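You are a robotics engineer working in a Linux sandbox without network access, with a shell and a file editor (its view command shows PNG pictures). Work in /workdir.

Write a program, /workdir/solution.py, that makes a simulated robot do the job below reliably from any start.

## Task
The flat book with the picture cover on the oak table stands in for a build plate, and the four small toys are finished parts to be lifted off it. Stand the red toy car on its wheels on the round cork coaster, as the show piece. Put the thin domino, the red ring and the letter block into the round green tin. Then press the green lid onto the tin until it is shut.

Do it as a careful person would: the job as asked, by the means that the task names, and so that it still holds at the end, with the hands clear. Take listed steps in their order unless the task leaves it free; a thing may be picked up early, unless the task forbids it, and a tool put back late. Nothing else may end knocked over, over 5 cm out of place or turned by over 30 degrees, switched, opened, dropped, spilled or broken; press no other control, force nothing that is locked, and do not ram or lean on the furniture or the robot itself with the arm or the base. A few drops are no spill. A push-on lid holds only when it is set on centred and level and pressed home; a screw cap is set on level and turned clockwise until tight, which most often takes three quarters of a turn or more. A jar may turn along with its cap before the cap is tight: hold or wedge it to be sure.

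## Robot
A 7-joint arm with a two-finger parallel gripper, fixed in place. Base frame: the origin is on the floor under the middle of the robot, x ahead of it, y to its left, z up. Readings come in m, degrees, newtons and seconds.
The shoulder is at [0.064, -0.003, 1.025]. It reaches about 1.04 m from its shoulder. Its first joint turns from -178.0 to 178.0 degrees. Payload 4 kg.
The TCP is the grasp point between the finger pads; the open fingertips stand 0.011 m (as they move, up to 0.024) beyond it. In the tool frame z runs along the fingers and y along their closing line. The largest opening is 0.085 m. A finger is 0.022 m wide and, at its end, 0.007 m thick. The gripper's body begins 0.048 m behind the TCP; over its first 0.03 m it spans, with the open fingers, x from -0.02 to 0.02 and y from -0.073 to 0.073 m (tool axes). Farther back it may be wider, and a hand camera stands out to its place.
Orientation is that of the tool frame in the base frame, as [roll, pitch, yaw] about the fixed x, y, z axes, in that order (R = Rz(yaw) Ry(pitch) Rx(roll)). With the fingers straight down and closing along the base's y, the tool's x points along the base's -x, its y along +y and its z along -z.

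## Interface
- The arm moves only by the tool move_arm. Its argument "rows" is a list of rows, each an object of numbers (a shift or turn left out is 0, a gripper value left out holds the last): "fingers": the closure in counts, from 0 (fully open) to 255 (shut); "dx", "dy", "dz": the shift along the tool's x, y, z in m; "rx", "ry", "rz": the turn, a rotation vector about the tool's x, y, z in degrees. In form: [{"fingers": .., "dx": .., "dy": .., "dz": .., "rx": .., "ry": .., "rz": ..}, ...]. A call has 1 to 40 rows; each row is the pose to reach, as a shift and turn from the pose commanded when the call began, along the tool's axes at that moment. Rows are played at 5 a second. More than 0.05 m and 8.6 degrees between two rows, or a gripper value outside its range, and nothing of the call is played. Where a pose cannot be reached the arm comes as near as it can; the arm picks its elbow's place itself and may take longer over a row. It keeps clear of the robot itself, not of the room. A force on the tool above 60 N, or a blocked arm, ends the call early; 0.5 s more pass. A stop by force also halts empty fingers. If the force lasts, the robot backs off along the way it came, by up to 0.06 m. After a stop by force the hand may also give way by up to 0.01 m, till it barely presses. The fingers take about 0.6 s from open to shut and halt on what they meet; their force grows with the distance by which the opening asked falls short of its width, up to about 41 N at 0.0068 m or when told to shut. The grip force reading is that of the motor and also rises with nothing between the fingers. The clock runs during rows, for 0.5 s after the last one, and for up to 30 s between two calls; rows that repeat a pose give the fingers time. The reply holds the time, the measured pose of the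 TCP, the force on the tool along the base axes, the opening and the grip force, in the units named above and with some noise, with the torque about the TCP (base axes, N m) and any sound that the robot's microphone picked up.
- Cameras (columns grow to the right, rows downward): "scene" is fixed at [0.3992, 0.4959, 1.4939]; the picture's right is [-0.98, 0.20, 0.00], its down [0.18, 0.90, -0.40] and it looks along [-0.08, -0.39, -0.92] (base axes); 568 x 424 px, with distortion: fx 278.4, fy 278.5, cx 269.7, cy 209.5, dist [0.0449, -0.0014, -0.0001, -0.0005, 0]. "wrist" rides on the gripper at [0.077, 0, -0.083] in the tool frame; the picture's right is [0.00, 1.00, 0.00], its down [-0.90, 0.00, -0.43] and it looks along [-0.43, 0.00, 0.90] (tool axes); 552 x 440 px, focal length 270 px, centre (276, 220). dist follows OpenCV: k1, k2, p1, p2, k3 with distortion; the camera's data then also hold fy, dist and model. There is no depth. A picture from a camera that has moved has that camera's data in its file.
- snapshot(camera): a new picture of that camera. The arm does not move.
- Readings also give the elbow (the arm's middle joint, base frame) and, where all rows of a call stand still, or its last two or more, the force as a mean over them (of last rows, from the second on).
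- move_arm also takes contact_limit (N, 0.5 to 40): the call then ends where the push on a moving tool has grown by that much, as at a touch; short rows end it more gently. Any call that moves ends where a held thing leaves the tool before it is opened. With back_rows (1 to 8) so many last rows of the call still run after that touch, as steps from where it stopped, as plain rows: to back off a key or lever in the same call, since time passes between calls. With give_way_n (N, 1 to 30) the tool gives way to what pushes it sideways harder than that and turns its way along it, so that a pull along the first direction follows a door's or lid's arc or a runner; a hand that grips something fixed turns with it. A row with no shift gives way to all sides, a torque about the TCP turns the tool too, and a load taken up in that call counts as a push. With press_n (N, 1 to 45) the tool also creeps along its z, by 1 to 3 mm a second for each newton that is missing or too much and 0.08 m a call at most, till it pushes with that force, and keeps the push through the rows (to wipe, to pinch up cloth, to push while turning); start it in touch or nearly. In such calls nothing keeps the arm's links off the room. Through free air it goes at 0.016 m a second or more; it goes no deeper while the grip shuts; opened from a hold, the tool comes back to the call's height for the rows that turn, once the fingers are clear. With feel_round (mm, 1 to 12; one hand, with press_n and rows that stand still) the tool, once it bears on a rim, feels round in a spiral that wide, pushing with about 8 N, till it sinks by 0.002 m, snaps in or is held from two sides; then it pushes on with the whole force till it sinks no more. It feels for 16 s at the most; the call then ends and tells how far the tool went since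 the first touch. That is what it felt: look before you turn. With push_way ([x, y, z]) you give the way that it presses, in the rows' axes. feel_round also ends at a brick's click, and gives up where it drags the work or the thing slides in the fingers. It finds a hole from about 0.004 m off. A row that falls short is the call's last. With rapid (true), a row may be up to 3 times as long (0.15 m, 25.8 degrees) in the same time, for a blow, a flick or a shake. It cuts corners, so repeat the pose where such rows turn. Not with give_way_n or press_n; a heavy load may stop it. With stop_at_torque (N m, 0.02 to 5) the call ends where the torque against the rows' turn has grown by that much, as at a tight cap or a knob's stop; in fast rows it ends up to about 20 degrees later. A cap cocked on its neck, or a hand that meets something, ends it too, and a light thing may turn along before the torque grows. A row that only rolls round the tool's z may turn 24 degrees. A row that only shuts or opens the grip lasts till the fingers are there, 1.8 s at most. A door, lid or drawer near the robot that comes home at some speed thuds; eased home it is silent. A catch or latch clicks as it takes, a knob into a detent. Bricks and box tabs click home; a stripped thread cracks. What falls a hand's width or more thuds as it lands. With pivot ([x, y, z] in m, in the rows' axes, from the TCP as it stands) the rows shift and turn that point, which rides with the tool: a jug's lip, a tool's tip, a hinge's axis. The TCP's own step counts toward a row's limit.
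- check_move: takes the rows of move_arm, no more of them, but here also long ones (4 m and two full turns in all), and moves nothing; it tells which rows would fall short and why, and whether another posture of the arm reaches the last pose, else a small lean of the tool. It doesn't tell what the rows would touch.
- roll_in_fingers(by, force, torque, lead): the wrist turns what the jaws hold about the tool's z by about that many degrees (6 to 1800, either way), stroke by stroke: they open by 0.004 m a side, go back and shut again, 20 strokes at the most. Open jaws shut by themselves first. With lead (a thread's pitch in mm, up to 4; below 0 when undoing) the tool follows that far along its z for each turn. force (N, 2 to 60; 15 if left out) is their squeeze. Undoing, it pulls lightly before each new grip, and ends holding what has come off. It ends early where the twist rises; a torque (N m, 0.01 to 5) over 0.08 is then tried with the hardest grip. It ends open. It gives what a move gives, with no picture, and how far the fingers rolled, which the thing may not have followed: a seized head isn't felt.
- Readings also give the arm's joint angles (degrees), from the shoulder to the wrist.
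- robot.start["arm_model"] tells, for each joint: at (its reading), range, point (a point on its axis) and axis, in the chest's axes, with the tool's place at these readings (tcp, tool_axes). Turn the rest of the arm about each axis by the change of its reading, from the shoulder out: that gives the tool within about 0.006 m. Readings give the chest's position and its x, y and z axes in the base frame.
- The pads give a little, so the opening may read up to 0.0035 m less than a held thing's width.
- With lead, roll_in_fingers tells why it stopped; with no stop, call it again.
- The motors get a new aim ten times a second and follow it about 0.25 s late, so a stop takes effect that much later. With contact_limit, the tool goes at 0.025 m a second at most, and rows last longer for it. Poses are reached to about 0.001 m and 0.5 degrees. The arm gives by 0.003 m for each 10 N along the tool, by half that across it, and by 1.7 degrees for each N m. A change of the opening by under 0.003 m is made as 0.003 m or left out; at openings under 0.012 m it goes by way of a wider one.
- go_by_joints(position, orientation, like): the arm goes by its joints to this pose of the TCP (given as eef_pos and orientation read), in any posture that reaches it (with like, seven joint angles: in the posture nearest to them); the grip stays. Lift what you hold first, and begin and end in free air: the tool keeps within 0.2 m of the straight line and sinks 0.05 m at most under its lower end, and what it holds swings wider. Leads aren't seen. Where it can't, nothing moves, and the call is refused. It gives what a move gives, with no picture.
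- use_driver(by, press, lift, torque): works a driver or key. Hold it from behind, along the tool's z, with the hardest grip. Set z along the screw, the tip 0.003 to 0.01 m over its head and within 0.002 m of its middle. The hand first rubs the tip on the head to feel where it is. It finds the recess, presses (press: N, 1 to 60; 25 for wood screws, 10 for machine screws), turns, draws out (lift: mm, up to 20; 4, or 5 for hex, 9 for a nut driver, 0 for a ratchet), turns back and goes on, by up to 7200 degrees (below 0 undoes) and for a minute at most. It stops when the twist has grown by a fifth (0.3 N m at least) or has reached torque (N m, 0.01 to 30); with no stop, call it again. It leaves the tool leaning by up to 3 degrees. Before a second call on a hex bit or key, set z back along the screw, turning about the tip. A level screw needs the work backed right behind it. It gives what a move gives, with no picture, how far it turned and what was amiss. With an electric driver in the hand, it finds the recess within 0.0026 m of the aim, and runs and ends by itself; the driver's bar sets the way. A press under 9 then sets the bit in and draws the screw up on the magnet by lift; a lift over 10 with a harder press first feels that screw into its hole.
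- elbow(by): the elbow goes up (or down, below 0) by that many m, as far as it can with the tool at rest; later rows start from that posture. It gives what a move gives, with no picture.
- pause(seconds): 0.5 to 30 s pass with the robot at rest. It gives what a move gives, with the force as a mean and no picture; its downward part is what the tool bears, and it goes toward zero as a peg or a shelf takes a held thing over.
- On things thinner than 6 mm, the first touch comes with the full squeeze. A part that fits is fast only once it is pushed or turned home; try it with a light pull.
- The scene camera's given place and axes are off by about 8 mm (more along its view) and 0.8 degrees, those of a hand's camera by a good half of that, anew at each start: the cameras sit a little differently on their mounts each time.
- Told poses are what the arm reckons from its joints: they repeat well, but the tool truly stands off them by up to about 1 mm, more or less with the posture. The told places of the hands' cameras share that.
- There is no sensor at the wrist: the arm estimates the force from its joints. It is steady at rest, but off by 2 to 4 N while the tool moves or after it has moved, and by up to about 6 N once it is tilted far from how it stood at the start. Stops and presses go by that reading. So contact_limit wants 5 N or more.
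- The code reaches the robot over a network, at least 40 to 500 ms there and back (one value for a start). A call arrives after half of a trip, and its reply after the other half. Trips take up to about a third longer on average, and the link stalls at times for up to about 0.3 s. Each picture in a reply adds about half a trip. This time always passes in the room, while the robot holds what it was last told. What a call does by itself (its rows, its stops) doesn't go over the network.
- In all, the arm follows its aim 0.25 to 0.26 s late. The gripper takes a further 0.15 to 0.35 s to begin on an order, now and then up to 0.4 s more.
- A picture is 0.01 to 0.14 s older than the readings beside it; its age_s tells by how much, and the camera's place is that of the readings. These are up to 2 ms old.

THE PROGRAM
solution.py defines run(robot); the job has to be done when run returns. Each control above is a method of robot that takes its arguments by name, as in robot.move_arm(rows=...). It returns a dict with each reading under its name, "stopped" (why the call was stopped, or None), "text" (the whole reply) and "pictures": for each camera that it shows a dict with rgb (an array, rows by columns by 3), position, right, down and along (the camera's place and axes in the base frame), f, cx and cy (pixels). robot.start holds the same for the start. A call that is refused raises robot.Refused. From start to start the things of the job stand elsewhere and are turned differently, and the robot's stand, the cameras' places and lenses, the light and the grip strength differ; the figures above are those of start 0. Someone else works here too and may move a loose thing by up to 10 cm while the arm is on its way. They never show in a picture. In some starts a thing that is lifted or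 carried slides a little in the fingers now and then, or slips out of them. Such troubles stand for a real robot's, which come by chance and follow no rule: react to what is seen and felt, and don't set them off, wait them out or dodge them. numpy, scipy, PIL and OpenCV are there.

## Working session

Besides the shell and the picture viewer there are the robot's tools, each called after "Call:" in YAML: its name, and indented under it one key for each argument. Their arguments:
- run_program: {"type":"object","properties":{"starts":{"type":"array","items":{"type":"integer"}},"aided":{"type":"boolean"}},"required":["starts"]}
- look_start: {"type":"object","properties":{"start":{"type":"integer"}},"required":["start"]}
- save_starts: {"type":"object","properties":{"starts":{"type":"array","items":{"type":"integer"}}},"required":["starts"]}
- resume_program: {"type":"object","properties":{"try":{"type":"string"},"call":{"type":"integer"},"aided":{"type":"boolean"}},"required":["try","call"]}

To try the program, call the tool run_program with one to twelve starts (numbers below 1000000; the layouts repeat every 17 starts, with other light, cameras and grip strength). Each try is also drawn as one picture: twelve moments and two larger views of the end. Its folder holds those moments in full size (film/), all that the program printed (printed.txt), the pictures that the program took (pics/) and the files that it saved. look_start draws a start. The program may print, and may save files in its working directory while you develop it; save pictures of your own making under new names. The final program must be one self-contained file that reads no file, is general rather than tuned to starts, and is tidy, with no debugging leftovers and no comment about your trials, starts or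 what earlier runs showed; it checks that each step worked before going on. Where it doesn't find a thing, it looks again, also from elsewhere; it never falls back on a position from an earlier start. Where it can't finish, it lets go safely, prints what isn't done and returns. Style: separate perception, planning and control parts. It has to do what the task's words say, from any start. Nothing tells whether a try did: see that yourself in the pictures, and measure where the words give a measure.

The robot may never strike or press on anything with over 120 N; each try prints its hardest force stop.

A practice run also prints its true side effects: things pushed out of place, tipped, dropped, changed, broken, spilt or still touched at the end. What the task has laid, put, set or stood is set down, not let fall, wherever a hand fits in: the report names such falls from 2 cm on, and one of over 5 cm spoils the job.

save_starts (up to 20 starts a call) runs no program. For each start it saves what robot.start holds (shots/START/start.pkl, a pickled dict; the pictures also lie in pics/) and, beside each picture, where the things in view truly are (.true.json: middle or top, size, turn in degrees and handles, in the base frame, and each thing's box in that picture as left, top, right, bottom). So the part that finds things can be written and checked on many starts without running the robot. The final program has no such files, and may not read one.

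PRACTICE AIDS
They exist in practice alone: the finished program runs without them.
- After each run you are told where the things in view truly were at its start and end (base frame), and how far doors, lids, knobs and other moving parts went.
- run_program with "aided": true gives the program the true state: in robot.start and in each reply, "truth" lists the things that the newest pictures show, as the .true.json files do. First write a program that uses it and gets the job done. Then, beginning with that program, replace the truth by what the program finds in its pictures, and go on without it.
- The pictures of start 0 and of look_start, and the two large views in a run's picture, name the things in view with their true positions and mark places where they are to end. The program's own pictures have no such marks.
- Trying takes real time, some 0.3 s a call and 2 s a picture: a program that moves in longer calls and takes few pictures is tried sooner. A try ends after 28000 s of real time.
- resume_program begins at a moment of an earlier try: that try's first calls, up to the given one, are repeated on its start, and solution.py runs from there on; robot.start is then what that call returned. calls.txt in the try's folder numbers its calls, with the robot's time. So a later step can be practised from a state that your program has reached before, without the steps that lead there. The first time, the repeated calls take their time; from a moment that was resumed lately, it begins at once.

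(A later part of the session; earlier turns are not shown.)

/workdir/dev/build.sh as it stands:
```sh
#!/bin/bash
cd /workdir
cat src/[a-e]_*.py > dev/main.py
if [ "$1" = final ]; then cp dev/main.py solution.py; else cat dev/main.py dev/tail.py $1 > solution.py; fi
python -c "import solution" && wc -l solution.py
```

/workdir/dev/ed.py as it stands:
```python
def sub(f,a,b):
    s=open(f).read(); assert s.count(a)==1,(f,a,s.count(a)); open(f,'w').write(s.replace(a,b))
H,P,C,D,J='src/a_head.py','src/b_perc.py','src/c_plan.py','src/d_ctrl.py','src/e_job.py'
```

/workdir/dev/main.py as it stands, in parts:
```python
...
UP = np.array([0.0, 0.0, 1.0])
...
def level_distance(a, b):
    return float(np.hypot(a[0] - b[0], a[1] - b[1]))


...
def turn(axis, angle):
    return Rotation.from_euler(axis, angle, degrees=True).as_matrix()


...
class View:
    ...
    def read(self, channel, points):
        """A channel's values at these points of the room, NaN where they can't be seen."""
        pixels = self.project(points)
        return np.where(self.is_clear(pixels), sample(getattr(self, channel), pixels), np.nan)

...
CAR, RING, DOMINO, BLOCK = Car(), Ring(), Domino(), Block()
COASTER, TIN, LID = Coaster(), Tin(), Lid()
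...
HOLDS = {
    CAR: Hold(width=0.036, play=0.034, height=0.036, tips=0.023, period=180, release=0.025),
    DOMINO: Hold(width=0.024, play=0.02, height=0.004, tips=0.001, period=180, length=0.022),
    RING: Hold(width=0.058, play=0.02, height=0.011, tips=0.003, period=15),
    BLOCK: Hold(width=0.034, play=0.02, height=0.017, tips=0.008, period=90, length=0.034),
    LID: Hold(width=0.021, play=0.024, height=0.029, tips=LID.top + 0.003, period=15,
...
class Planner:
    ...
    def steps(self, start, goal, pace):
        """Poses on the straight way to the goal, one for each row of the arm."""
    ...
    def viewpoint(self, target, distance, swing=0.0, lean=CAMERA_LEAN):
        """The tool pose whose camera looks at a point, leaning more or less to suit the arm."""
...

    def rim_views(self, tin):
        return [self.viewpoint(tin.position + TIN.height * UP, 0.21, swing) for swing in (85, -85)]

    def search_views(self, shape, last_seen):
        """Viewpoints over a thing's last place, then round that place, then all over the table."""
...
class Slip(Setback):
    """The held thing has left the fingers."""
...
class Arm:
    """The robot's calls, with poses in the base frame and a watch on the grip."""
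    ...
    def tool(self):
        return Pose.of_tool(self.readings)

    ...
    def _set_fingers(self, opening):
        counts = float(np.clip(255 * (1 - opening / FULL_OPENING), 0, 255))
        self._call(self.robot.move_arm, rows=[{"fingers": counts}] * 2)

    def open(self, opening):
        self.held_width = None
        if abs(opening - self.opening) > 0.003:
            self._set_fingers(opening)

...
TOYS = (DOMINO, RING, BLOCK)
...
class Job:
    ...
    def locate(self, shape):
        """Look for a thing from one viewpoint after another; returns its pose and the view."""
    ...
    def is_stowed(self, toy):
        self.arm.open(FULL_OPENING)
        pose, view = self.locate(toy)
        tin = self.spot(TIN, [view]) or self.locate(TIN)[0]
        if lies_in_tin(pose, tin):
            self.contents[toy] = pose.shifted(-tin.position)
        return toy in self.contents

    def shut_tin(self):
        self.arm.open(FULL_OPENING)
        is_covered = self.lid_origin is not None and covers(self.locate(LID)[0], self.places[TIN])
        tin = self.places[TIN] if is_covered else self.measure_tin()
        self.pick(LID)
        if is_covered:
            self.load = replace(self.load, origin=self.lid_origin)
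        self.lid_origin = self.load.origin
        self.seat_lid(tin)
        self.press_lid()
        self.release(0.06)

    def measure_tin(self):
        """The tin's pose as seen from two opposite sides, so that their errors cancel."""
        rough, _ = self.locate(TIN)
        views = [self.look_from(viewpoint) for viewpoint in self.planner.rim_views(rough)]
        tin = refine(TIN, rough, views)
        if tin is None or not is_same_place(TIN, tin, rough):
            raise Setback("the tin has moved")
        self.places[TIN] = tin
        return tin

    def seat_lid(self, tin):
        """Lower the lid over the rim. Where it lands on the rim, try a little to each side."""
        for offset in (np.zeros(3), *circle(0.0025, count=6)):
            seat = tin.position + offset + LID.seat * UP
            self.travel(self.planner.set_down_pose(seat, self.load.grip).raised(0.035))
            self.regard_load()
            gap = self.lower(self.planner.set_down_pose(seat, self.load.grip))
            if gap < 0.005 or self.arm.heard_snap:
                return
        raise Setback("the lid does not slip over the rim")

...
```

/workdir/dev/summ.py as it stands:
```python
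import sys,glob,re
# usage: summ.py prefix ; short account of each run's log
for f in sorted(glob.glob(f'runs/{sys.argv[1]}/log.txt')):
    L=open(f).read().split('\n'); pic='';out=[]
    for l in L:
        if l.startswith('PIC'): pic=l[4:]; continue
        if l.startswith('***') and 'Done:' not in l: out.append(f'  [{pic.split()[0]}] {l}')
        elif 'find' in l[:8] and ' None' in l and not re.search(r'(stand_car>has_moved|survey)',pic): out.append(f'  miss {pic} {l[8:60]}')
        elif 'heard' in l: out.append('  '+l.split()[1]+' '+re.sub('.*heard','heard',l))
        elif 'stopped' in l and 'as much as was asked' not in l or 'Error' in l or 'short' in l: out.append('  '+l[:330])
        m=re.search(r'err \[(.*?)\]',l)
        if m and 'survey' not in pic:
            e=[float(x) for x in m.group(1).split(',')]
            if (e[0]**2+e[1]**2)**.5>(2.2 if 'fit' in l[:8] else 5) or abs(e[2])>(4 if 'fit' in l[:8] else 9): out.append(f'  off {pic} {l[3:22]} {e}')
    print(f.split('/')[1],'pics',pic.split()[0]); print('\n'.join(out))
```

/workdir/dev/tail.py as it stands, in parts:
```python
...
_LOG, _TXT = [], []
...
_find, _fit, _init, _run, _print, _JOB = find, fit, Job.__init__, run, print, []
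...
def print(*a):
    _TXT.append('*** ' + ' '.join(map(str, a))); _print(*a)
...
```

Call:
run_program:
  starts: [34,36,37,38,39,40,41,42,43,45,48,50]
  aided: true

```text
start 34: the program ran to its end; ended at 284 s after 151 calls; force stops 0; side effects: none; picture: runs/022_start34/film.png
truly, at the start (base frame, m): toy car middle [0.43, 0.225, 0.811], turned 90.0 degrees; coaster middle [0.432, 0.455, 0.763], turned 23.0 degrees; red ring middle [0.525, 0.31, 0.786], turned 90.0 degrees; games tin middle [0.417, -0.192, 0.802], turned 161.0 degrees; letter block middle [0.525, 0.19, 0.792], turned 90.0 degrees; domino middle [0.43, 0.335, 0.779], turned 90.0 degrees; front axle of the toy car middle [0.43, 0.261, 0.791], turned to -0.0 degrees (shut 0.0, open 360.0); rear axle of the toy car middle [0.43, 0.189, 0.791], turned to -0.0 degrees (shut 0.0, open 360.0); book middle [0.48, 0.26, 0.767], turned 90.0 degrees
truly, at the end (base frame, m): toy car middle [0.434, 0.458, 0.802], turned 50.0 degrees; coaster middle [0.432, 0.455, 0.763], turned 23.0 degrees; games tin middle [0.417, -0.192, 0.802], turned 161.0 degrees; book middle [0.48, 0.26, 0.767], turned 90.0 degrees; lid middle [0.417, -0.192, 0.848], turned 57.0 degrees; teaspoon middle [0.69, -0.14, 0.767], turned 170.0 degrees
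truly, parts that move: front axle of the toy car turns from 0 (shut) to 360 (open) degrees: -0 at the start, -0 to 13.6 on the way, 13.6 at the end; rear axle of the toy car turns from 0 (shut) to 360 (open) degrees: -0 at the start, -0 to 9.1 on the way, 9.1 at the end; remote power key slides from 0 (shut) to 2 (open) mm: -0 at the start, -0 to -0 on the way, -0 at the end; remote louder key slides from 0 (shut) to 2 (open) mm: -0 at the start, -0 to -0 on the way, -0 at the end; right table drawer slides from 0 (shut) to 330 (open) mm: 0 at the start, 0 to 0 on the way, 0 at the end; left table drawer slides from 0 (shut) to 330 (open) mm: 0 at the start, 0 to 0 on the way, 0 at the end; kettle switch turns from 0 (shut) to 14 (open) degrees: 0 at the start, 0 to 0 on the way, 0 at the end
Done: the car stands on the coaster, and the toys are in the shut tin.

start 36: the program ran to its end; ended at 277 s after 153 calls; force stops 0; side effects: none; picture: runs/022_start36/film.png
truly, at the start (base frame, m): toy car middle [0.48, 0.225, 0.811], turned 90.0 degrees; coaster middle [0.526, 0.604, 0.763], turned -99.0 degrees; red ring middle [0.575, 0.31, 0.786], turned 90.0 degrees; games tin middle [0.47, -0.155, 0.802], turned -29.0 degrees; letter block middle [0.575, 0.19, 0.792], turned 90.0 degrees; domino middle [0.48, 0.335, 0.779], turned 90.0 degrees; rear axle of the toy car middle [0.48, 0.189, 0.791], turned to -0.0 degrees (shut 0.0, open 360.0)
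truly, at the end (base frame, m): toy car middle [0.524, 0.603, 0.802], turned 53.0 degrees; coaster middle [0.526, 0.604, 0.763], turned -99.0 degrees; games tin middle [0.472, -0.156, 0.802], turned -29.0 degrees; book middle [0.53, 0.26, 0.767], turned 90.0 degrees; lid middle [0.472, -0.156, 0.848], turned 65.0 degrees
truly, parts that move: rear axle of the toy car turns from 0 (shut) to 360 (open) degrees: -0 at the start, -0.5 to 0.6 on the way, -0.5 at the end; front axle of the toy car turns from 0 (shut) to 360 (open) degrees: -0 at the start, -0 to 2.5 on the way, 2.1 at the end; remote power key slides from 0 (shut) to 2 (open) mm: -0 at the start, -0 to -0 on the way, -0 at the end; right table drawer slides from 0 (shut) to 330 (open) mm: 0 at the start, 0 to 0 on the way, 0 at the end; left table drawer slides from 0 (shut) to 330 (open) mm: 0 at the start, 0 to 0 on the way, 0 at the end; remote channel key slides from 0 (shut) to 2 (open) mm: -0 at the start, -0 to -0 on the way, -0 at the end; remote louder key slides from 0 (shut) to 2 (open) mm: -0 at the start, -0 to -0 on the way, -0 at the end; remote quieter key slides from 0 (shut) to 2 (open) mm: -0 at the start, -0 to -0 on the way, -0 at the end
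Done: the car stands on the coaster, and the toys are in the shut tin.

start 37: the program ran to its end; ended at 347 s after 158 calls; force stops 0; side effects: none; picture: runs/022_start37/film.png
truly, at the start (base frame, m): toy car middle [0.43, 0.275, 0.811], turned 90.0 degrees; coaster middle [0.418, 0.52, 0.763], turned 57.0 degrees; red ring middle [0.525, 0.36, 0.786], turned 90.0 degrees; games tin middle [0.423, -0.11, 0.802], turned -8.0 degrees; letter block middle [0.525, 0.24, 0.792], turned 90.0 degrees; domino middle [0.43, 0.385, 0.779], turned 90.0 degrees; teaspoon middle [0.69, -0.09, 0.767], turned 170.0 degrees; mug middle [0.7, -0.21, 0.807], turned -120.0 degrees
truly, at the end (base frame, m): toy car middle [0.419, 0.52, 0.802], turned 55.0 degrees; coaster middle [0.418, 0.52, 0.763], turned 57.0 degrees; games tin middle [0.424, -0.11, 0.802], turned -8.0 degrees; lid middle [0.424, -0.11, 0.848], turned 63.0 degrees; book middle [0.48, 0.31, 0.767], turned 90.0 degrees; teaspoon middle [0.69, -0.09, 0.767], turned 170.0 degrees
truly, parts that move: kettle lid turns from 0 (shut) to 82 (open) degrees: -0 at the start, -0 to -0 on the way, -0 at the end; rear axle of the toy car turns from 0 (shut) to 360 (open) degrees: -0 at the start, -0.3 to 1.1 on the way, 0.5 at the end; front axle of the toy car turns from 0 (shut) to 360 (open) degrees: -0 at the start, -0 to 1.7 on the way, 1.2 at the end; remote power key slides from 0 (shut) to 2 (open) mm: -0 at the start, -0 to -0 on the way, -0 at the end; remote louder key slides from 0 (shut) to 2 (open) mm: -0 at the start, -0 to -0 on the way, -0 at the end; right table drawer slides from 0 (shut) to 330 (open) mm: 0 at the start, 0 to 0 on the way, 0 at the end; left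 table drawer slides from 0 (shut) to 330 (open) mm: 0 at the start, 0 to 0 on the way, 0 at the end
Done: the car stands on the coaster, and the toys are in the shut tin.

start 38: the program ran to its end; ended at 284 s after 145 calls; force stops 0; side effects: none; picture: runs/022_start38/film.png
truly, at the start (base frame, m): toy car middle [0.43, 0.175, 0.811], turned 90.0 degrees; coaster middle [0.369, 0.448, 0.763], turned -171.0 degrees; red ring middle [0.525, 0.26, 0.786], turned 90.0 degrees; games tin middle [0.407, -0.068, 0.802], turned 105.0 degrees; letter block middle [0.525, 0.14, 0.792], turned 90.0 degrees; domino middle [0.43, 0.285, 0.779], turned 90.0 degrees; rear axle of the toy car middle [0.43, 0.139, 0.791], turned to -0.0 degrees (shut 0.0, open 360.0); front axle of the toy car middle [0.43, 0.211, 0.791], turned to -0.0 degrees (shut 0.0, open 360.0); book middle [0.48, 0.21, 0.767], turned 90.0 degrees; lid middle [0.72, 0.01, 0.777], turned 90.0 degrees; teaspoon middle [0.69, -0.19, 0.767], turned 170.0 degrees
truly, at the end (base frame, m): toy car middle [0.369, 0.447, 0.802], turned 55.0 degrees; coaster middle [0.369, 0.448, 0.763], turned -171.0 degrees; games tin middle [0.407, -0.067, 0.802], turned 105.0 degrees; book middle [0.48, 0.21, 0.767], turned 90.0 degrees; lid middle [0.407, -0.067, 0.848], turned 76.0 degrees
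truly, parts that move: rear axle of the toy car turns from 0 (shut) to 360 (open) degrees: -0 at the start, -8.9 to 0.6 on the way, -8.9 at the end; front axle of the toy car turns from 0 (shut) to 360 (open) degrees: -0 at the start, -0 to 4.5 on the way, 4.5 at the end; remote power key slides from 0 (shut) to 2 (open) mm: -0 at the start, -0 to -0 on the way, -0 at the end; remote louder key slides from 0 (shut) to 2 (open) mm: -0 at the start, -0 to -0 on the way, -0 at the end; remote quieter key slides from 0 (shut) to 2 (open) mm: -0 at the start, -0 to -0 on the way, -0 at the end; remote channel key slides from 0 (shut) to 2 (open) mm: -0 at the start, -0 to -0 on the way, -0 at the end; remote mute key slides from 0 (shut) to 2 (open) mm: -0 at the start, -0 to -0 on the way, -0 at the end; right table drawer slides from 0 (shut) to 330 (open) mm: 0 at the start, 0 to 0 on the way, 0 at the end
Done: the car stands on the coaster, and the toys are in the shut tin.

start 39: the program ran to its end; ended at 360 s after 169 calls; force stops 0; side effects: none; picture: runs/022_start39/film.png
truly, at the start (base frame, m): toy car middle [0.48, 0.225, 0.811], turned 90.0 degrees; coaster middle [0.72, 0.473, 0.763], turned -113.0 degrees; red ring middle [0.575, 0.31, 0.786], turned 90.0 degrees; games tin middle [0.497, -0.116, 0.802], turned -125.0 degrees; letter block middle [0.575, 0.19, 0.792], turned 90.0 degrees; domino middle [0.48, 0.335, 0.779], turned 90.0 degrees; front axle of the toy car middle [0.48, 0.261, 0.791], turned to -0.0 degrees (shut 0.0, open 360.0); rear axle of the toy car middle [0.48, 0.189, 0.791], turned to -0.0 degrees (shut 0.0, open 360.0); book middle [0.53, 0.26, 0.767], turned 90.0 degrees
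truly, at the end (base frame, m): toy car middle [0.718, 0.471, 0.802], turned 35.0 degrees; coaster middle [0.72, 0.473, 0.763], turned -113.0 degrees; games tin middle [0.498, -0.116, 0.802], turned -125.0 degrees; book middle [0.53, 0.26, 0.767], turned 90.0 degrees; lid middle [0.498, -0.116, 0.848], turned 71.0 degrees
truly, parts that move: front axle of the toy car turns from 0 (shut) to 360 (open) degrees: -0 at the start, -6 to 0.5 on the way, -6 at the end; rear axle of the toy car turns from 0 (shut) to 360 (open) degrees: -0 at the start, -9.1 to 1.2 on the way, -9.1 at the end; remote power key slides from 0 (shut) to 2 (open) mm: -0 at the start, -0 to -0 on the way, -0 at the end; right table drawer slides from 0 (shut) to 330 (open) mm: 0 at the start, 0 to 0 on the way, 0 at the end; left table drawer slides from 0 (shut) to 330 (open) mm: 0 at the start, 0 to 0 on the way, 0 at the end; remote louder key slides from 0 (shut) to 2 (open) mm: -0 at the start, -0 to -0 on the way, -0 at the end; remote quieter key slides from 0 (shut) to 2 (open) mm: -0 at the start, -0 to -0 on the way, -0 at the end; remote channel key slides from 0 (shut) to 2 (open) mm: -0 at the start, -0 to -0 on the way, -0 at the end
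Setback: the thing slipped out of the fingers.
Done: the car stands on the coaster, and the toys are in the shut tin.

start 40: the program ran to its end; ended at 397 s after 195 calls; force stops 0; side effects: none; picture: runs/022_start40/film.png
truly, at the start (base frame, m): toy car middle [0.38, 0.275, 0.811], turned 90.0 degrees; coaster middle [0.332, 0.639, 0.763], turned -112.0 degrees; red ring middle [0.475, 0.36, 0.786], turned 90.0 degrees; games tin middle [0.362, -0.132, 0.802], turned -102.0 degrees; letter block middle [0.475, 0.24, 0.792], turned 90.0 degrees; domino middle [0.38, 0.385, 0.779], turned 90.0 degrees; front axle of the toy car middle [0.38, 0.311, 0.791], turned to -0.0 degrees (shut 0.0, open 360.0); rear axle of the toy car middle [0.38, 0.239, 0.791], turned to -0.0 degrees (shut 0.0, open 360.0); book middle [0.43, 0.31, 0.767], turned 90.0 degrees
truly, at the end (base frame, m): toy car middle [0.332, 0.638, 0.802], turned 67.0 degrees; coaster middle [0.332, 0.639, 0.763], turned -112.0 degrees; games tin middle [0.362, -0.132, 0.802], turned -102.0 degrees; book middle [0.43, 0.31, 0.767], turned 90.0 degrees; teaspoon middle [0.64, -0.09, 0.767], turned 170.0 degrees; lid middle [0.362, -0.132, 0.848], turned 56.0 degrees; tumbler middle [0.87, 0.07, 0.806], turned -90.0 degrees
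truly, parts that move: front axle of the toy car turns from 0 (shut) to 360 (open) degrees: -0 at the start, -4.2 to 0.6 on the way, -4.2 at the end; rear axle of the toy car turns from 0 (shut) to 360 (open) degrees: -0 at the start, -9 to 0.2 on the way, -9 at the end; kettle lid turns from 0 (shut) to 82 (open) degrees: -0 at the start, -0 to -0 on the way, -0 at the end; kettle switch turns from 0 (shut) to 14 (open) degrees: 0 at the start, 0 to 0 on the way, 0 at the end; remote power key slides from 0 (shut) to 2 (open) mm: -0 at the start, -0 to -0 on the way, -0 at the end; left table drawer slides from 0 (shut) to 330 (open) mm: 0 at the start, 0 to 0 on the way, 0 at the end; right table drawer slides from 0 (shut) to 330 (open) mm: 0 at the start, 0 to 0 on the way, 0 at the end; remote channel key slides from 0 (shut) to 2 (open) mm: -0 at the start, -0 to -0 on the way, -0 at the end
Setback: the thing slipped out of the fingers.
Setback: the thing slipped out of the fingers.
Done: the car stands on the coaster, and the toys are in the shut tin.

start 41: the program ran to its end; ended at 279 s after 154 calls; force stops 0; side effects: none; picture: runs/022_start41/film.png
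truly, at the start (base frame, m): toy car middle [0.38, 0.225, 0.811], turned 90.0 degrees; coaster middle [0.328, 0.5, 0.763], turned -119.0 degrees; red ring middle [0.475, 0.31, 0.786], turned 90.0 degrees; games tin middle [0.438, -0.19, 0.802], turned -170.0 degrees; letter block middle [0.475, 0.19, 0.792], turned 90.0 degrees; domino middle [0.38, 0.335, 0.779], turned 90.0 degrees; rear axle of the toy car middle [0.38, 0.189, 0.791], turned to -0.0 degrees (shut 0.0, open 360.0); front axle of the toy car middle [0.38, 0.261, 0.791], turned to -0.0 degrees (shut 0.0, open 360.0); book middle [0.43, 0.26, 0.767], turned 90.0 degrees
truly, at the end (base frame, m): toy car middle [0.328, 0.498, 0.802], turned 62.0 degrees; coaster middle [0.328, 0.5, 0.763], turned -119.0 degrees; games tin middle [0.439, -0.19, 0.802], turned -170.0 degrees; book middle [0.43, 0.26, 0.767], turned 90.0 degrees; lid middle [0.439, -0.19, 0.848], turned 59.0 degrees; teaspoon middle [0.64, -0.14, 0.767], turned 170.0 degrees
truly, parts that move: rear axle of the toy car turns from 0 (shut) to 360 (open) degrees: -0 at the start, -8.6 to 0.1 on the way, -8.6 at the end; front axle of the toy car turns from 0 (shut) to 360 (open) degrees: -0 at the start, -9.2 to 0.1 on the way, -9.2 at the end; remote power key slides from 0 (shut) to 2 (open) mm: -0 at the start, -0 to -0 on the way, -0 at the end; remote louder key slides from 0 (shut) to 2 (open) mm: -0 at the start, -0 to -0 on the way, -0 at the end; remote channel key slides from 0 (shut) to 2 (open) mm: -0 at the start, -0 to -0 on the way, -0 at the end; right table drawer slides from 0 (shut) to 330 (open) mm: 0 at the start, 0 to 0 on the way, 0 at the end; left table drawer slides from 0 (shut) to 330 (open) mm: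 0 at the start, 0 to 0 on the way, 0 at the end
Done: the car stands on the coaster, and the toys are in the shut tin.

start 42: the program ran to its end; ended at 300 s after 156 calls; force stops 0; side effects: none; picture: runs/022_start42/film.png
truly, at the start (base frame, m): toy car middle [0.43, 0.225, 0.811], turned 90.0 degrees; coaster middle [0.535, 0.717, 0.763], turned -177.0 degrees; red ring middle [0.525, 0.31, 0.786], turned 90.0 degrees; games tin middle [0.447, -0.143, 0.802], turned -18.0 degrees; letter block middle [0.525, 0.19, 0.792], turned 90.0 degrees; domino middle [0.43, 0.335, 0.779], turned 90.0 degrees; rear axle of the toy car middle [0.43, 0.189, 0.791], turned to -0.0 degrees (shut 0.0, open 360.0); front axle of the toy car middle [0.43, 0.261, 0.791], turned to -0.0 degrees (shut 0.0, open 360.0); book middle [0.48, 0.26, 0.767], turned 90.0 degrees
truly, at the end (base frame, m): toy car middle [0.533, 0.715, 0.802], turned 56.0 degrees; coaster middle [0.535, 0.717, 0.763], turned -177.0 degrees; games tin middle [0.448, -0.143, 0.802], turned -18.0 degrees; book middle [0.48, 0.26, 0.767], turned 90.0 degrees; lid middle [0.448, -0.143, 0.848], turned 65.0 degrees; teaspoon middle [0.69, -0.14, 0.767], turned 170.0 degrees
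truly, parts that move: rear axle of the toy car turns from 0 (shut) to 360 (open) degrees: -0 at the start, -7 to 0.8 on the way, -7 at the end; front axle of the toy car turns from 0 (shut) to 360 (open) degrees: -0 at the start, -9.5 to 0.8 on the way, -9.5 at the end; remote power key slides from 0 (shut) to 2 (open) mm: -0 at the start, -0 to -0 on the way, -0 at the end; remote louder key slides from 0 (shut) to 2 (open) mm: -0 at the start, -0 to -0 on the way, -0 at the end; right table drawer slides from 0 (shut) to 330 (open) mm: 0 at the start, 0 to 0 on the way, 0 at the end; left table drawer slides from 0 (shut) to 330 (open) mm: 0 at the start, 0 to 0 on the way, 0 at the end; remote channel key slides from 0 (shut) to 2 (open) mm: -0 at the start, -0 to -0 on the way, -0 at the end; remote mute key slides from 0 (shut) to 2 (open) mm: -0 at the start, -0 to -0 on the way, -0 at the end
Done: the car stands on the coaster, and the toys are in the shut tin.

start 43: the program ran to its end; ended at 329 s after 153 calls; force stops 0; side effects: none; picture: runs/022_start43/film.png
truly, at the start (base frame, m): toy car middle [0.43, 0.225, 0.811], turned 90.0 degrees; coaster middle [0.549, 0.539, 0.763], turned -168.0 degrees; red ring middle [0.525, 0.31, 0.786], turned 90.0 degrees; games tin middle [0.424, -0.117, 0.802], turned -120.0 degrees; letter block middle [0.525, 0.19, 0.792], turned 90.0 degrees; domino middle [0.43, 0.335, 0.779], turned 90.0 degrees; rear axle of the toy car middle [0.43, 0.189, 0.791], turned to -0.0 degrees (shut 0.0, open 360.0); front axle of the toy car middle [0.43, 0.261, 0.791], turned to -0.0 degrees (shut 0.0, open 360.0); book middle [0.48, 0.26, 0.767], turned 90.0 degrees; lid middle [0.72,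 0.06, 0.777], turned 90.0 degrees; teaspoon middle [0.69, -0.14, 0.767], turned 170.0 degrees
truly, at the end (base frame, m): toy car middle [0.547, 0.537, 0.802], turned 48.0 degrees; coaster middle [0.549, 0.539, 0.763], turned -168.0 degrees; games tin middle [0.425, -0.117, 0.802], turned -120.0 degrees; book middle [0.48, 0.26, 0.767], turned 90.0 degrees; lid middle [0.425, -0.117, 0.848], turned 67.0 degrees; teaspoon middle [0.69, -0.14, 0.767], turned 170.0 degrees
truly, parts that move: rear axle of the toy car turns from 0 (shut) to 360 (open) degrees: -0 at the start, -13.2 to 0.5 on the way, -13.2 at the end; front axle of the toy car turns from 0 (shut) to 360 (open) degrees: -0 at the start, -8.6 to 2.3 on the way, -8.6 at the end; remote power key slides from 0 (shut) to 2 (open) mm: -0 at the start, -0 to -0 on the way, -0 at the end; remote louder key slides from 0 (shut) to 2 (open) mm: -0 at the start, -0 to -0 on the way, -0 at the end; left table drawer slides from 0 (shut) to 330 (open) mm: 0 at the start, 0 to 0 on the way, 0 at the end; right table drawer slides from 0 (shut) to 330 (open) mm: 0 at the start, 0 to 0 on the way, 0 at the end; remote channel key slides from 0 (shut) to 2 (open) mm: -0 at the start, -0 to -0 on the way, -0 at the end; remote quieter key slides from 0 (shut) to 2 (open) mm: -0 at the start, -0 to -0 on the way, -0 at the end
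Done: the car stands on the coaster, and the toys are in the shut tin.

start 45: the program ran to its end; ended at 298 s after 165 calls; force stops 0; side effects: none; picture: runs/022_start45/film.png
truly, at the start (base frame, m): toy car middle [0.48, 0.225, 0.811], turned 90.0 degrees; coaster middle [0.507, 0.603, 0.763], turned -169.0 degrees; red ring middle [0.575, 0.31, 0.786], turned 90.0 degrees; games tin middle [0.493, -0.058, 0.802], turned -155.0 degrees; letter block middle [0.575, 0.19, 0.792], turned 90.0 degrees; domino middle [0.48, 0.335, 0.779], turned 90.0 degrees; rear axle of the toy car middle [0.48, 0.189, 0.791], turned to -0.0 degrees (shut 0.0, open 360.0); front axle of the toy car middle [0.48, 0.261, 0.791], turned to -0.0 degrees (shut 0.0, open 360.0); book middle [0.53, 0.26, 0.767], turned 90.0 degrees
truly, at the end (base frame, m): toy car middle [0.507, 0.603, 0.802], turned 54.0 degrees; coaster middle [0.507, 0.603, 0.763], turned -169.0 degrees; games tin middle [0.493, -0.058, 0.802], turned -155.0 degrees; lid middle [0.493, -0.058, 0.848], turned 78.0 degrees; book middle [0.53, 0.26, 0.767], turned 90.0 degrees
truly, parts that move: rear axle of the toy car turns from 0 (shut) to 360 (open) degrees: -0 at the start, -1.3 to 0.6 on the way, -1.3 at the end; front axle of the toy car turns from 0 (shut) to 360 (open) degrees: -0 at the start, -0 to 3.3 on the way, 3.3 at the end; remote power key slides from 0 (shut) to 2 (open) mm: -0 at the start, -0 to -0 on the way, -0 at the end; remote louder key slides from 0 (shut) to 2 (open) mm: -0 at the start, -0 to -0 on the way, -0 at the end; right table drawer slides from 0 (shut) to 330 (open) mm: 0 at the start, 0 to 0 on the way, 0 at the end; left table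 drawer slides from 0 (shut) to 330 (open) mm: 0 at the start, 0 to 0 on the way, 0 at the end; remote channel key slides from 0 (shut) to 2 (open) mm: -0 at the start, -0 to -0 on the way, -0 at the end; remote quieter key slides from 0 (shut) to 2 (open) mm: -0 at the start, -0 to -0 on the way, -0 at the end
Setback: the domino has moved.
Done: the car stands on the coaster, and the toys are in the shut tin.

start 48: the program ran to its end; ended at 303 s after 168 calls; force stops 0; side effects: none; picture: runs/022_start48/film.png
truly, at the start (base frame, m): toy car middle [0.48, 0.225, 0.811], turned 90.0 degrees; coaster middle [0.562, 0.661, 0.763], turned -102.0 degrees; red ring middle [0.575, 0.31, 0.786], turned 90.0 degrees; games tin middle [0.471, -0.077, 0.802], turned 20.0 degrees; letter block middle [0.575, 0.19, 0.792], turned 90.0 degrees; domino middle [0.48, 0.335, 0.779], turned 90.0 degrees
truly, at the end (base frame, m): toy car middle [0.561, 0.661, 0.802], turned 52.0 degrees; coaster middle [0.562, 0.661, 0.763], turned -102.0 degrees; games tin middle [0.472, -0.077, 0.802], turned 20.0 degrees; lid middle [0.472, -0.077, 0.848], turned 74.0 degrees; book middle [0.53, 0.26, 0.767], turned 90.0 degrees
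truly, parts that move: rear axle of the toy car turns from 0 (shut) to 360 (open) degrees: -0 at the start, -0 to 1.3 on the way, 0.1 at the end; front axle of the toy car turns from 0 (shut) to 360 (open) degrees: -0 at the start, -0 to 0.8 on the way, 0.6 at the end; remote power key slides from 0 (shut) to 2 (open) mm: -0 at the start, -0 to -0 on the way, -0 at the end; right table drawer slides from 0 (shut) to 330 (open) mm: 0 at the start, 0 to 0 on the way, 0 at the end; left table drawer slides from 0 (shut) to 330 (open) mm: 0 at the start, 0 to 0 on the way, 0 at the end; remote louder key slides from 0 (shut) to 2 (open) mm: -0 at the start, -0 to -0 on the way, -0 at the end; remote channel key slides from 0 (shut) to 2 (open) mm: -0 at the start, -0 to -0 on the way, -0 at the end; remote quieter key slides from 0 (shut) to 2 (open) mm: -0 at the start, -0 to -0 on the way, -0 at the end
Setback: the fingers did not catch the domino.
Done: the car stands on the coaster, and the toys are in the shut tin.

start 50: the program ran to its end; ended at 359 s after 175 calls; force stops 0; side effects: none; picture: runs/022_start50/film.png
truly, at the start (base frame, m): toy car middle [0.48, 0.275, 0.811], turned 90.0 degrees; coaster middle [0.714, 0.499, 0.763], turned -142.0 degrees; red ring middle [0.575, 0.36, 0.786], turned 90.0 degrees; games tin middle [0.482, -0.152, 0.802], turned -1.0 degrees; letter block middle [0.575, 0.24, 0.792], turned 90.0 degrees; domino middle [0.48, 0.385, 0.779], turned 90.0 degrees
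truly, at the end (base frame, m): toy car middle [0.713, 0.498, 0.802], turned 37.0 degrees; coaster middle [0.714, 0.499, 0.763], turned -142.0 degrees; games tin middle [0.483, -0.152, 0.802], turned -1.0 degrees; book middle [0.53, 0.31, 0.767], turned 90.0 degrees; lid middle [0.483, -0.152, 0.848], turned 61.0 degrees; teaspoon middle [0.74, -0.09, 0.767], turned 170.0 degrees
truly, parts that move: rear axle of the toy car turns from 0 (shut) to 360 (open) degrees: -0 at the start, -10.7 to 0.6 on the way, -8.3 at the end; front axle of the toy car turns from 0 (shut) to 360 (open) degrees: -0 at the start, -11.1 to 0.8 on the way, -9.8 at the end; right table drawer slides from 0 (shut) to 330 (open) mm: 0 at the start, 0 to 0 on the way, 0 at the end; left table drawer slides from 0 (shut) to 330 (open) mm: 0 at the start, 0 to 0 on the way, 0 at the end; remote power key slides from 0 (shut) to 2 (open) mm: -0 at the start, -0 to -0 on the way, -0 at the end; remote louder key slides from 0 (shut) to 2 (open) mm: -0 at the start, -0 to -0 on the way, -0 at the end; remote quieter key slides from 0 (shut) to 2 (open) mm: -0 at the start, -0 to -0 on the way, -0 at the end; remote channel key slides from 0 (shut) to 2 (open) mm: -0 at the start, -0 to -0 on the way, -0 at the end
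Done: the car stands on the coaster, and the toys are in the shut tin.
```

```bash
cd /workdir; python dev/summ.py '022_*' | grep -v 'heard: snap' | cut -c1-170; echo; for f in runs/022_*/log.txt; do echo $f $(grep -A1 'measure_tin>locate' $f | grep 'find tin' | tail -1 | grep -o 'err \[[^]]*\]') $(grep 'fit2 tin' $f | grep -o 'err \[[^]]*\]') $(grep 'fit1 lid' $f | grep -o 'err \[[^]]*\]') unfolds $(grep -c 'measure_tin>look_from n0' $f) $(grep -c 'look_from n0' $f); done
```

```text
022_start34 pics 35
022_start36 pics 37
  miss 16 is_stowed:domino>locate:domino>look_from domino None TRUE [0.512, -0.172, 0.764] -21.0 0 (0.8
  miss 21 stow:ring>approach:tin tin None TRUE [0.47, -0.155, 0.76] -29.0 0 (0.2s)
  off 28 is_stowed:block>locate:block>look_from find letter block [ [-0.9, 1.2, 23.1]
  off 35 shut_tin>seat_lid>regard_load fit1 lid [0.4675, - [-2.5, 0.3, -1.9]
022_start37 pics 38
  miss 23 stow:block>pick:block>measure:block letter block None TRUE [0.509, 0.323, 0.775] 90.0 0 
  miss 24 stow:block>pick:block>measure:block>locate:block>look_from letter block None TRUE [0.509, 0.323, 0.775] 90.0 0 
022_start38 pics 35
022_start39 pics 41
   120.9 stow:domino>approach:tin>travel n23  p=[0.4962, 0.2147, 0.8895] h=62.8 t=0.0 F=[0.1, 0.9, -1.3] w=0.0 ['stopped in row 6: the held thing left the tool; the comma
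  [14] *** Setback: the thing slipped out of the fingers.
  miss 15 is_stowed:domino>locate:domino>look_from domino None TRUE [0.492, 0.25, 0.775] 71.0 0 (0.8s)
  miss 16 is_stowed:domino>locate:domino>look_from tin None TRUE [0.497, -0.116, 0.76] -125.0 0 (0.1s)
  off 32 is_stowed:block>locate:block>look_from find letter block [ [0.5, -0.5, 23.7]
022_start40 pics 47
  miss 12 stow:domino>pick:domino>measure:domino>locate:domino>look_from domino None TRUE [0.38, 0.385, 0.775] 90.0 0 (3.4s)
  miss 13 stow:domino>pick:domino>measure:domino>locate:domino>look_from domino None TRUE [0.38, 0.385, 0.775] 90.0 0 (1.2s)
  stow:domino>approach:tin>travel heard: thud', 'stopped in row 19: the held thing left the tool; the commanded pose is now the measured one']
  [16] *** Setback: the thing slipped out of the fingers.
   159.8 stow:domino>approach:tin>travel n5  p=[0.4092, 0.0189, 0.872] h=11.7 t=20.3 F=[-0.9, 0.2, -0.4] w=0.0 ['stopped in row 4: the held thing left the tool; the comma
  [20] *** Setback: the thing slipped out of the fingers.
  miss 21 is_stowed:domino>locate:domino>look_from tin None TRUE [0.362, -0.132, 0.76] -102.0 0 (0.1s)
  miss 36 stow:block>approach:tin tin None TRUE [0.362, -0.132, 0.76] -102.0 0 (0.1s)
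022_start41 pics 38
  off 16 is_stowed:domino>locate:domino>look_from find domino [0.4769 [-1.1, 0.2, -9.5]
  miss 23 stow:block>pick:block>measure:block letter block None TRUE [0.461, 0.259, 0.775] 89.0 0 
  miss 24 stow:block>pick:block>measure:block>locate:block>look_from letter block None TRUE [0.461, 0.259, 0.775] 89.0 0 
  off 29 is_stowed:block>locate:block>look_from find letter block [ [0.9, -0.5, 13.7]
022_start42 pics 36
    83.8 car_is_standing>locate:car>look_from>reaches>travel n6  p=[0.5142, 0.6888, 0.9837] h=56.3 t=25.1 F=[-0.4, -2.6, -1.4] w=0.0853 ['out of reach, approached as far 
    85.6 car_is_standing>locate:car>look_from>reaches>travel n4  p=[0.5144, 0.688, 0.9871] h=56.3 t=25.1 F=[0.5, -2.1, -1.9] w=0.0853 ['out of reach, approached as far as
    87.4 car_is_standing>locate:car>look_from>reaches>travel n4  p=[0.5141, 0.6878, 0.9914] h=56.3 t=25.4 F=[-0.7, -2.2, -0.5] w=0.0853 ['out of reach, approached as far 
  miss 15 stow:domino>approach:tin tin None TRUE [0.447, -0.143, 0.76] -18.0 0 (0.1s)
022_start43 pics 38
  miss 12 stow:domino>pick:domino>measure:domino>locate:domino>look_from domino None TRUE [0.43, 0.335, 0.775] 90.0 0 (0.9s)
  miss 13 stow:domino>pick:domino>measure:domino>locate:domino>look_from domino None TRUE [0.43, 0.335, 0.775] 90.0 0 (1.5s)
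  miss 17 stow:domino>approach:tin tin None TRUE [0.424, -0.117, 0.76] -120.0 0 (0.1s)
022_start45 pics 40
  [14] *** Setback: the domino has moved.
  miss 15 is_stowed:domino>locate:domino>look_from tin None TRUE [0.493, -0.058, 0.76] -155.0 0 (0.1s)
  off 31 is_stowed:block>locate:block>look_from find letter block [ [0.5, -2.8, 14.1]
022_start48 pics 42
  miss 14 stow:domino>pick:domino>has_moved:domino domino None TRUE [0.496, 0.244, 0.775] 90.0 0 (0.4s)
  [14] *** Setback: the fingers did not catch the domino.
  miss 15 is_stowed:domino>locate:domino>look_from domino None TRUE [0.496, 0.244, 0.775] 90.0 0 (0.9s)
  miss 16 is_stowed:domino>locate:domino>look_from tin None TRUE [0.471, -0.077, 0.76] 20.0 0 (0.1s)
  miss 22 is_stowed:domino>locate:domino>look_from domino None TRUE [0.516, -0.087, 0.764] 169.0 0 (0.8
022_start50 pics 41
  off 32 is_stowed:block>locate:block>look_from find letter block [ [0.2, 1.9, 12.2]

runs/022_start34/log.txt err [-0.2, -1.3, 0.8] err [-0.5, -0.8, 1.2] err [-0.9, -1.0, 1.0] unfolds 1 3
runs/022_start36/log.txt err [-1.1, 0.3, 0.4] err [-0.7, 0.4, 0.2] err [-2.5, 0.3, -1.9] unfolds 1 2
runs/022_start37/log.txt err [0.7, -1.1, 0.5] err [0.8, -0.3, 0.5] err [-0.3, -0.6, 0.7] unfolds 0 3
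runs/022_start38/log.txt err [1.5, -0.9, 0.4] err [-0.0, -0.3, 0.5] err [0.4, -0.5, 0.4] unfolds 0 2
runs/022_start39/log.txt err [1.1, -0.7, 0.4] err [1.2, -0.5, 0.3] err [-0.0, -0.2, 0.0] unfolds 1 2
runs/022_start40/log.txt err [1.8, -0.8, 0.3] err [0.8, -0.4, 0.2] err [-0.6, -0.4, -0.6] unfolds 0 1
runs/022_start41/log.txt err [-0.8, -0.8, 0.6] err [-0.1, 0.2, 0.6] err [-1.7, -0.7, 1.4] unfolds 1 2
runs/022_start42/log.txt err [-0.1, 0.7, 0.4] err [0.2, 0.7, 0.3] err [-1.0, 0.5, -1.5] unfolds 1 3
runs/022_start43/log.txt err [1.4, -0.4, 0.3] err [1.1, -0.1, 0.1] err [-0.6, -0.1, -0.2] unfolds 1 2
runs/022_start45/log.txt err [0.0, -1.3, 0.5] err [-0.1, -0.9, 0.4] err [-0.2, -0.9, -0.5] unfolds 1 2
runs/022_start48/log.txt err [0.7, -1.3, 0.4] err [-0.2, -1.2, 0.3] err [-1.0, -0.3, 0.2] unfolds 1 2
runs/022_start50/log.txt err [0.2, -0.9, 0.4] err [0.8, -0.3, 0.2] err [-1.1, -0.6, -0.5] unfolds 1 3
```

```bash
cd /workdir && python - <<'EOF'
import sys; sys.path.insert(0,'dev')
from ed import *
s=open(J).read()
a=s.index('    def measure_tin(self):'); b=s.index('    def seat_lid(self')
open(J,'w').write(s[:a]+s[b:])
sub(J,"self.measure_tin()","self.locate(TIN)[0]")
sub(C,'''    def rim_views(self, tin):
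        return [self.viewpoint(tin.position + TIN.height * UP, 0.21, swing) for swing in (85, -85)]

''','')
EOF
for f in runs/*/log.txt; do grep -n -A12 'left the tool' $f | grep -E 'left the tool|find' | awk -v f=${f:5:12} '/left the tool/{print f, $1,$2,$3,$4,$5,$6,$7; n=1; next} n==1{print "        ",$0; n=0}' | cut -c1-170; done
```

```text
005_start6/l 49:grip 255 93.0 [0.4249, 0.3832, 0.8009] [179.6,
005_start6/l 51:go [0.425 0.383 0.8273] 94.7 [0.4263, 0.3844,
005_start7/l 67:go [0.475 0.19 0.8358] 127.2 [0.4756, 0.1904,
007_start1/l 74: 92.1 stow:domino>approach:tin>travel n23 p=[0.3876, 0.2598, 0.8878]
         80-   find domino None TRUE [0.384, 0.296, 0.775] 81.0 0 (1.0s)
007_start1/l 200: 260.2 shut_tin>lower n4 contact_limit=8 p=[0.405, -0.2251,
         206-   find tin None TRUE [0.405, -0.222, 0.76] -120.0 0 (0.2s)
007_start13/ 141: 207.4 recover>travel n6 p=[0.3802, 0.2209, 0.9053]
         147-   find toy car [0.3818, 0.227, 0.7702] yaw 90.1 tilt 0.0 err [0.8, -0.0, -4.8] tyaw 90.0 ttilt 0 (0.3s)
007_start13/ 218: 309.8 stand_car>approach:coaster>travel n8 p=[0.5492, -0.3112, 0.9293]
         224-   find toy car [0.541, -0.3546, 0.759] yaw 108.3 tilt 0.0 err [0.0, 1.4, -1.0] tyaw -73.0 ttilt 0 (0.3s)
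007_start7/l 84: 114.8 stow:domino>lower n23 contact_limit=5 p=[0.4795, -0.2099,
         90-   find domino [0.4776, -0.2109, 0.7588] yaw -30.7 tilt 0.0 err [-0.4, 0.1, -5.2] tyaw -31.0 ttilt 0 (0.7s)
008_start1/l 107: 147.4 stow:ring>approach:tin>travel n23 p=[0.4632, 0.2235, 0.8883]
         113-   find red ring [0.4681, 0.2653, 0.7723] yaw 0.2 tilt 0.0 err [1.1, 1.3, -2.7] tyaw 56.0 ttilt 0 (0.1s)
008_start11/ 247: 262.3 recover>travel n20 p=[0.4803, 0.0902, 0.9433]
         253-   find domino [0.4825, 0.0823, 0.7597] yaw 39.4 tilt 0.0 err [1.5, -1.7, -0.3] tyaw 40.0 ttilt 0 (0.7s)
008_start13/ 39: 63.4 stand_car>approach:coaster>travel n3 p=[0.3801, 0.2175, 0.8743]
         45-   find toy car [0.3819, 0.2291, 0.7744] yaw 90.0 tilt 0.0 err [0.9, 0.1, -0.6] tyaw 90.0 ttilt 0 (0.3s)
008_start13/ 146: 216.5 stow:domino>pick:domino n5 p=[0.3743, 0.261, 0.8295]
         152-   find domino [0.3744, 0.2603, 0.7747] yaw 73.3 tilt 0.0 err [1.4, 0.3, -0.3] tyaw 73.0 ttilt 0 (0.7s)
008_start19/ 74: 108.7 stow:domino>approach:tin>travel n23 p=[0.4898, 0.172, 0.89]
         80-   find domino None TRUE [0.489, 0.209, 0.775] 61.0 0 (0.6s)
008_start19/ 164: 231.0 stow:block>approach:tin>travel n4 p=[0.575, 0.1901, 0.8937]
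         170-   find letter block [0.5749, 0.1893, 0.7742] yaw 0.1 tilt 0.0 err [-0.1, -0.7, -0.8] tyaw 90.0 ttilt 0 (0.3s)
008_start19/ 221: 301.6 shut_tin>travel n18 p=[0.6623, -0.0152, 0.9075]
         227-   find lid [0.6912, 0.0057, 0.7593] yaw -0.8 tilt 0.2 err [0.2, -0.3, -0.7] tyaw 81.0 ttilt 0 (0.2s)
008_start19/ 244: 323.8 shut_tin>pick:lid n5 p=[0.6903, 0.0057, 0.8328]
         250-   find lid [0.6908, 0.0051, 0.7594] yaw 0.1 tilt 0.1 err [-0.2, -0.9, -0.6] tyaw 81.0 ttilt 0 (0.2s)
008_start19/ 268: 348.5 shut_tin>travel n5 p=[0.6909, 0.0056, 0.9055]
         274-   find lid [0.691, 0.0061, 0.7595] yaw -0.5 tilt 0.1 err [-1.0, -0.9, -0.5] tyaw 82.0 ttilt 0 (0.1s)
008_start21/ 109: 176.8 stow:ring>approach:tin>travel n4 p=[0.5253, 0.2595, 0.8878]
         115-   find red ring [0.5272, 0.2542, 0.7736] yaw -0.7 tilt 0.0 err [0.2, 0.2, -1.4] tyaw 98.0 ttilt 0 (0.1s)
020_start12/ 91: 343.7 shut_tin>travel n5 p=[0.7692, 0.1077, 0.9068]
         97-   find lid [0.77, 0.1035, 0.7585] yaw -0.4 tilt 0.1 err [1.0, -0.5, -1.5] tyaw 90.0 ttilt 0 (0.1s)
022_start39/ 74: 120.9 stow:domino>approach:tin>travel n23 p=[0.4962, 0.2147, 0.8895]
         80-   find domino None TRUE [0.492, 0.25, 0.775] 71.0 0 (0.8s)
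022_start40/ 79: 127.7 stow:domino>approach:tin>travel n23 p=[0.4023, -0.0172, 0.8918]
         85-   find domino [0.4021, 0.0169, 0.7603] yaw 12.0 tilt 0.0 err [1.1, -1.1, 0.3] tyaw 12.0 ttilt 0 (0.6s)
022_start40/ 106: 159.8 stow:domino>approach:tin>travel n5 p=[0.4092, 0.0189, 0.872]
         112-   find domino [0.4014, 0.016, 0.7608] yaw 11.5 tilt 0.0 err [1.4, -0.0, 0.8] tyaw 12.0 ttilt 0 (0.6s)
```

```bash
cd /workdir && cat > dev/drop.py <<'EOF'

# ---- practice only: let go of each thing once, at an awkward spot on its way ----
MODE = 'edge'
_dropped, _rng = set(), []
_play = Arm._play
def _thing(name):
    for l in _LOG[::-1]:
        for t in l['truth']:
            if t['name'] == name and 'size' in t: return t
def _new_play(self, goal, pace, **options):
    job = _JOB[0]
    if not _rng: _rng.append(np.random.default_rng(int(np.asarray(self.robot.start['pictures']['wrist']['rgb']).sum()) % 100000))
    rng = _rng[0]
    if job.load and job.load.shape not in _dropped and level_distance(goal.position, self.tool.position) > 0.06:
        shape = job.load.shape
        poses = self.planner.steps(self.tool, goal, 0.002)
        feet = np.array([(p @ job.load.grip).position for p in poses])
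        if MODE == 'edge' and shape is not LID:
            b = _thing('book'); half = np.array(b['size'][:2]) / 2
            local = (feet - b['centre']) @ turn('z', b['yaw'])
            out = (abs(local[:, :2]) - half).max(axis=1)
            hit = out > rng.uniform(-0.004, 0.6 * shape.radius)
        elif shape is CAR:
            hit = np.array([min(level_distance(f, job.places[t].position) for t in TOYS if t in job.places) for f in feet]) < rng.uniform(0.03, 0.07)
        else:
            hit = np.array([level_distance(f, job.places[TIN].position) for f in feet]) < TIN.radius + rng.uniform(0.1, 1.0) * shape.radius
        if hit.any():
            _dropped.add(shape)
            _play(self, poses[hit.argmax()], pace)
            print('DROP', shape.name, feet[hit.argmax()].round(3))
            self.held_width = None
            self._set_fingers(HOLDS[shape].width + 0.015); self._set_fingers(0)
            raise Slip('let go for practice')
    return _play(self, goal, pace, **options)
Arm._play = _new_play
TRIES = 4
EOF
python - <<'EOF'
import pickle
L=pickle.load(open('/workdir/runs/022_start34/log.pkl','rb'))
print([t for t in L[1]['truth'] if t['name']=='book'])
EOF
dev/build.sh dev/drop.py
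```

```text
[{'name': 'book', 'centre': [0.48, 0.26, 0.767], 'size': [0.234, 0.187, 0.015], 'yaw': 90.0, 'tilt': 0, 'foot_top_z': [0.76, 0.775]}]
1512 solution.py
```

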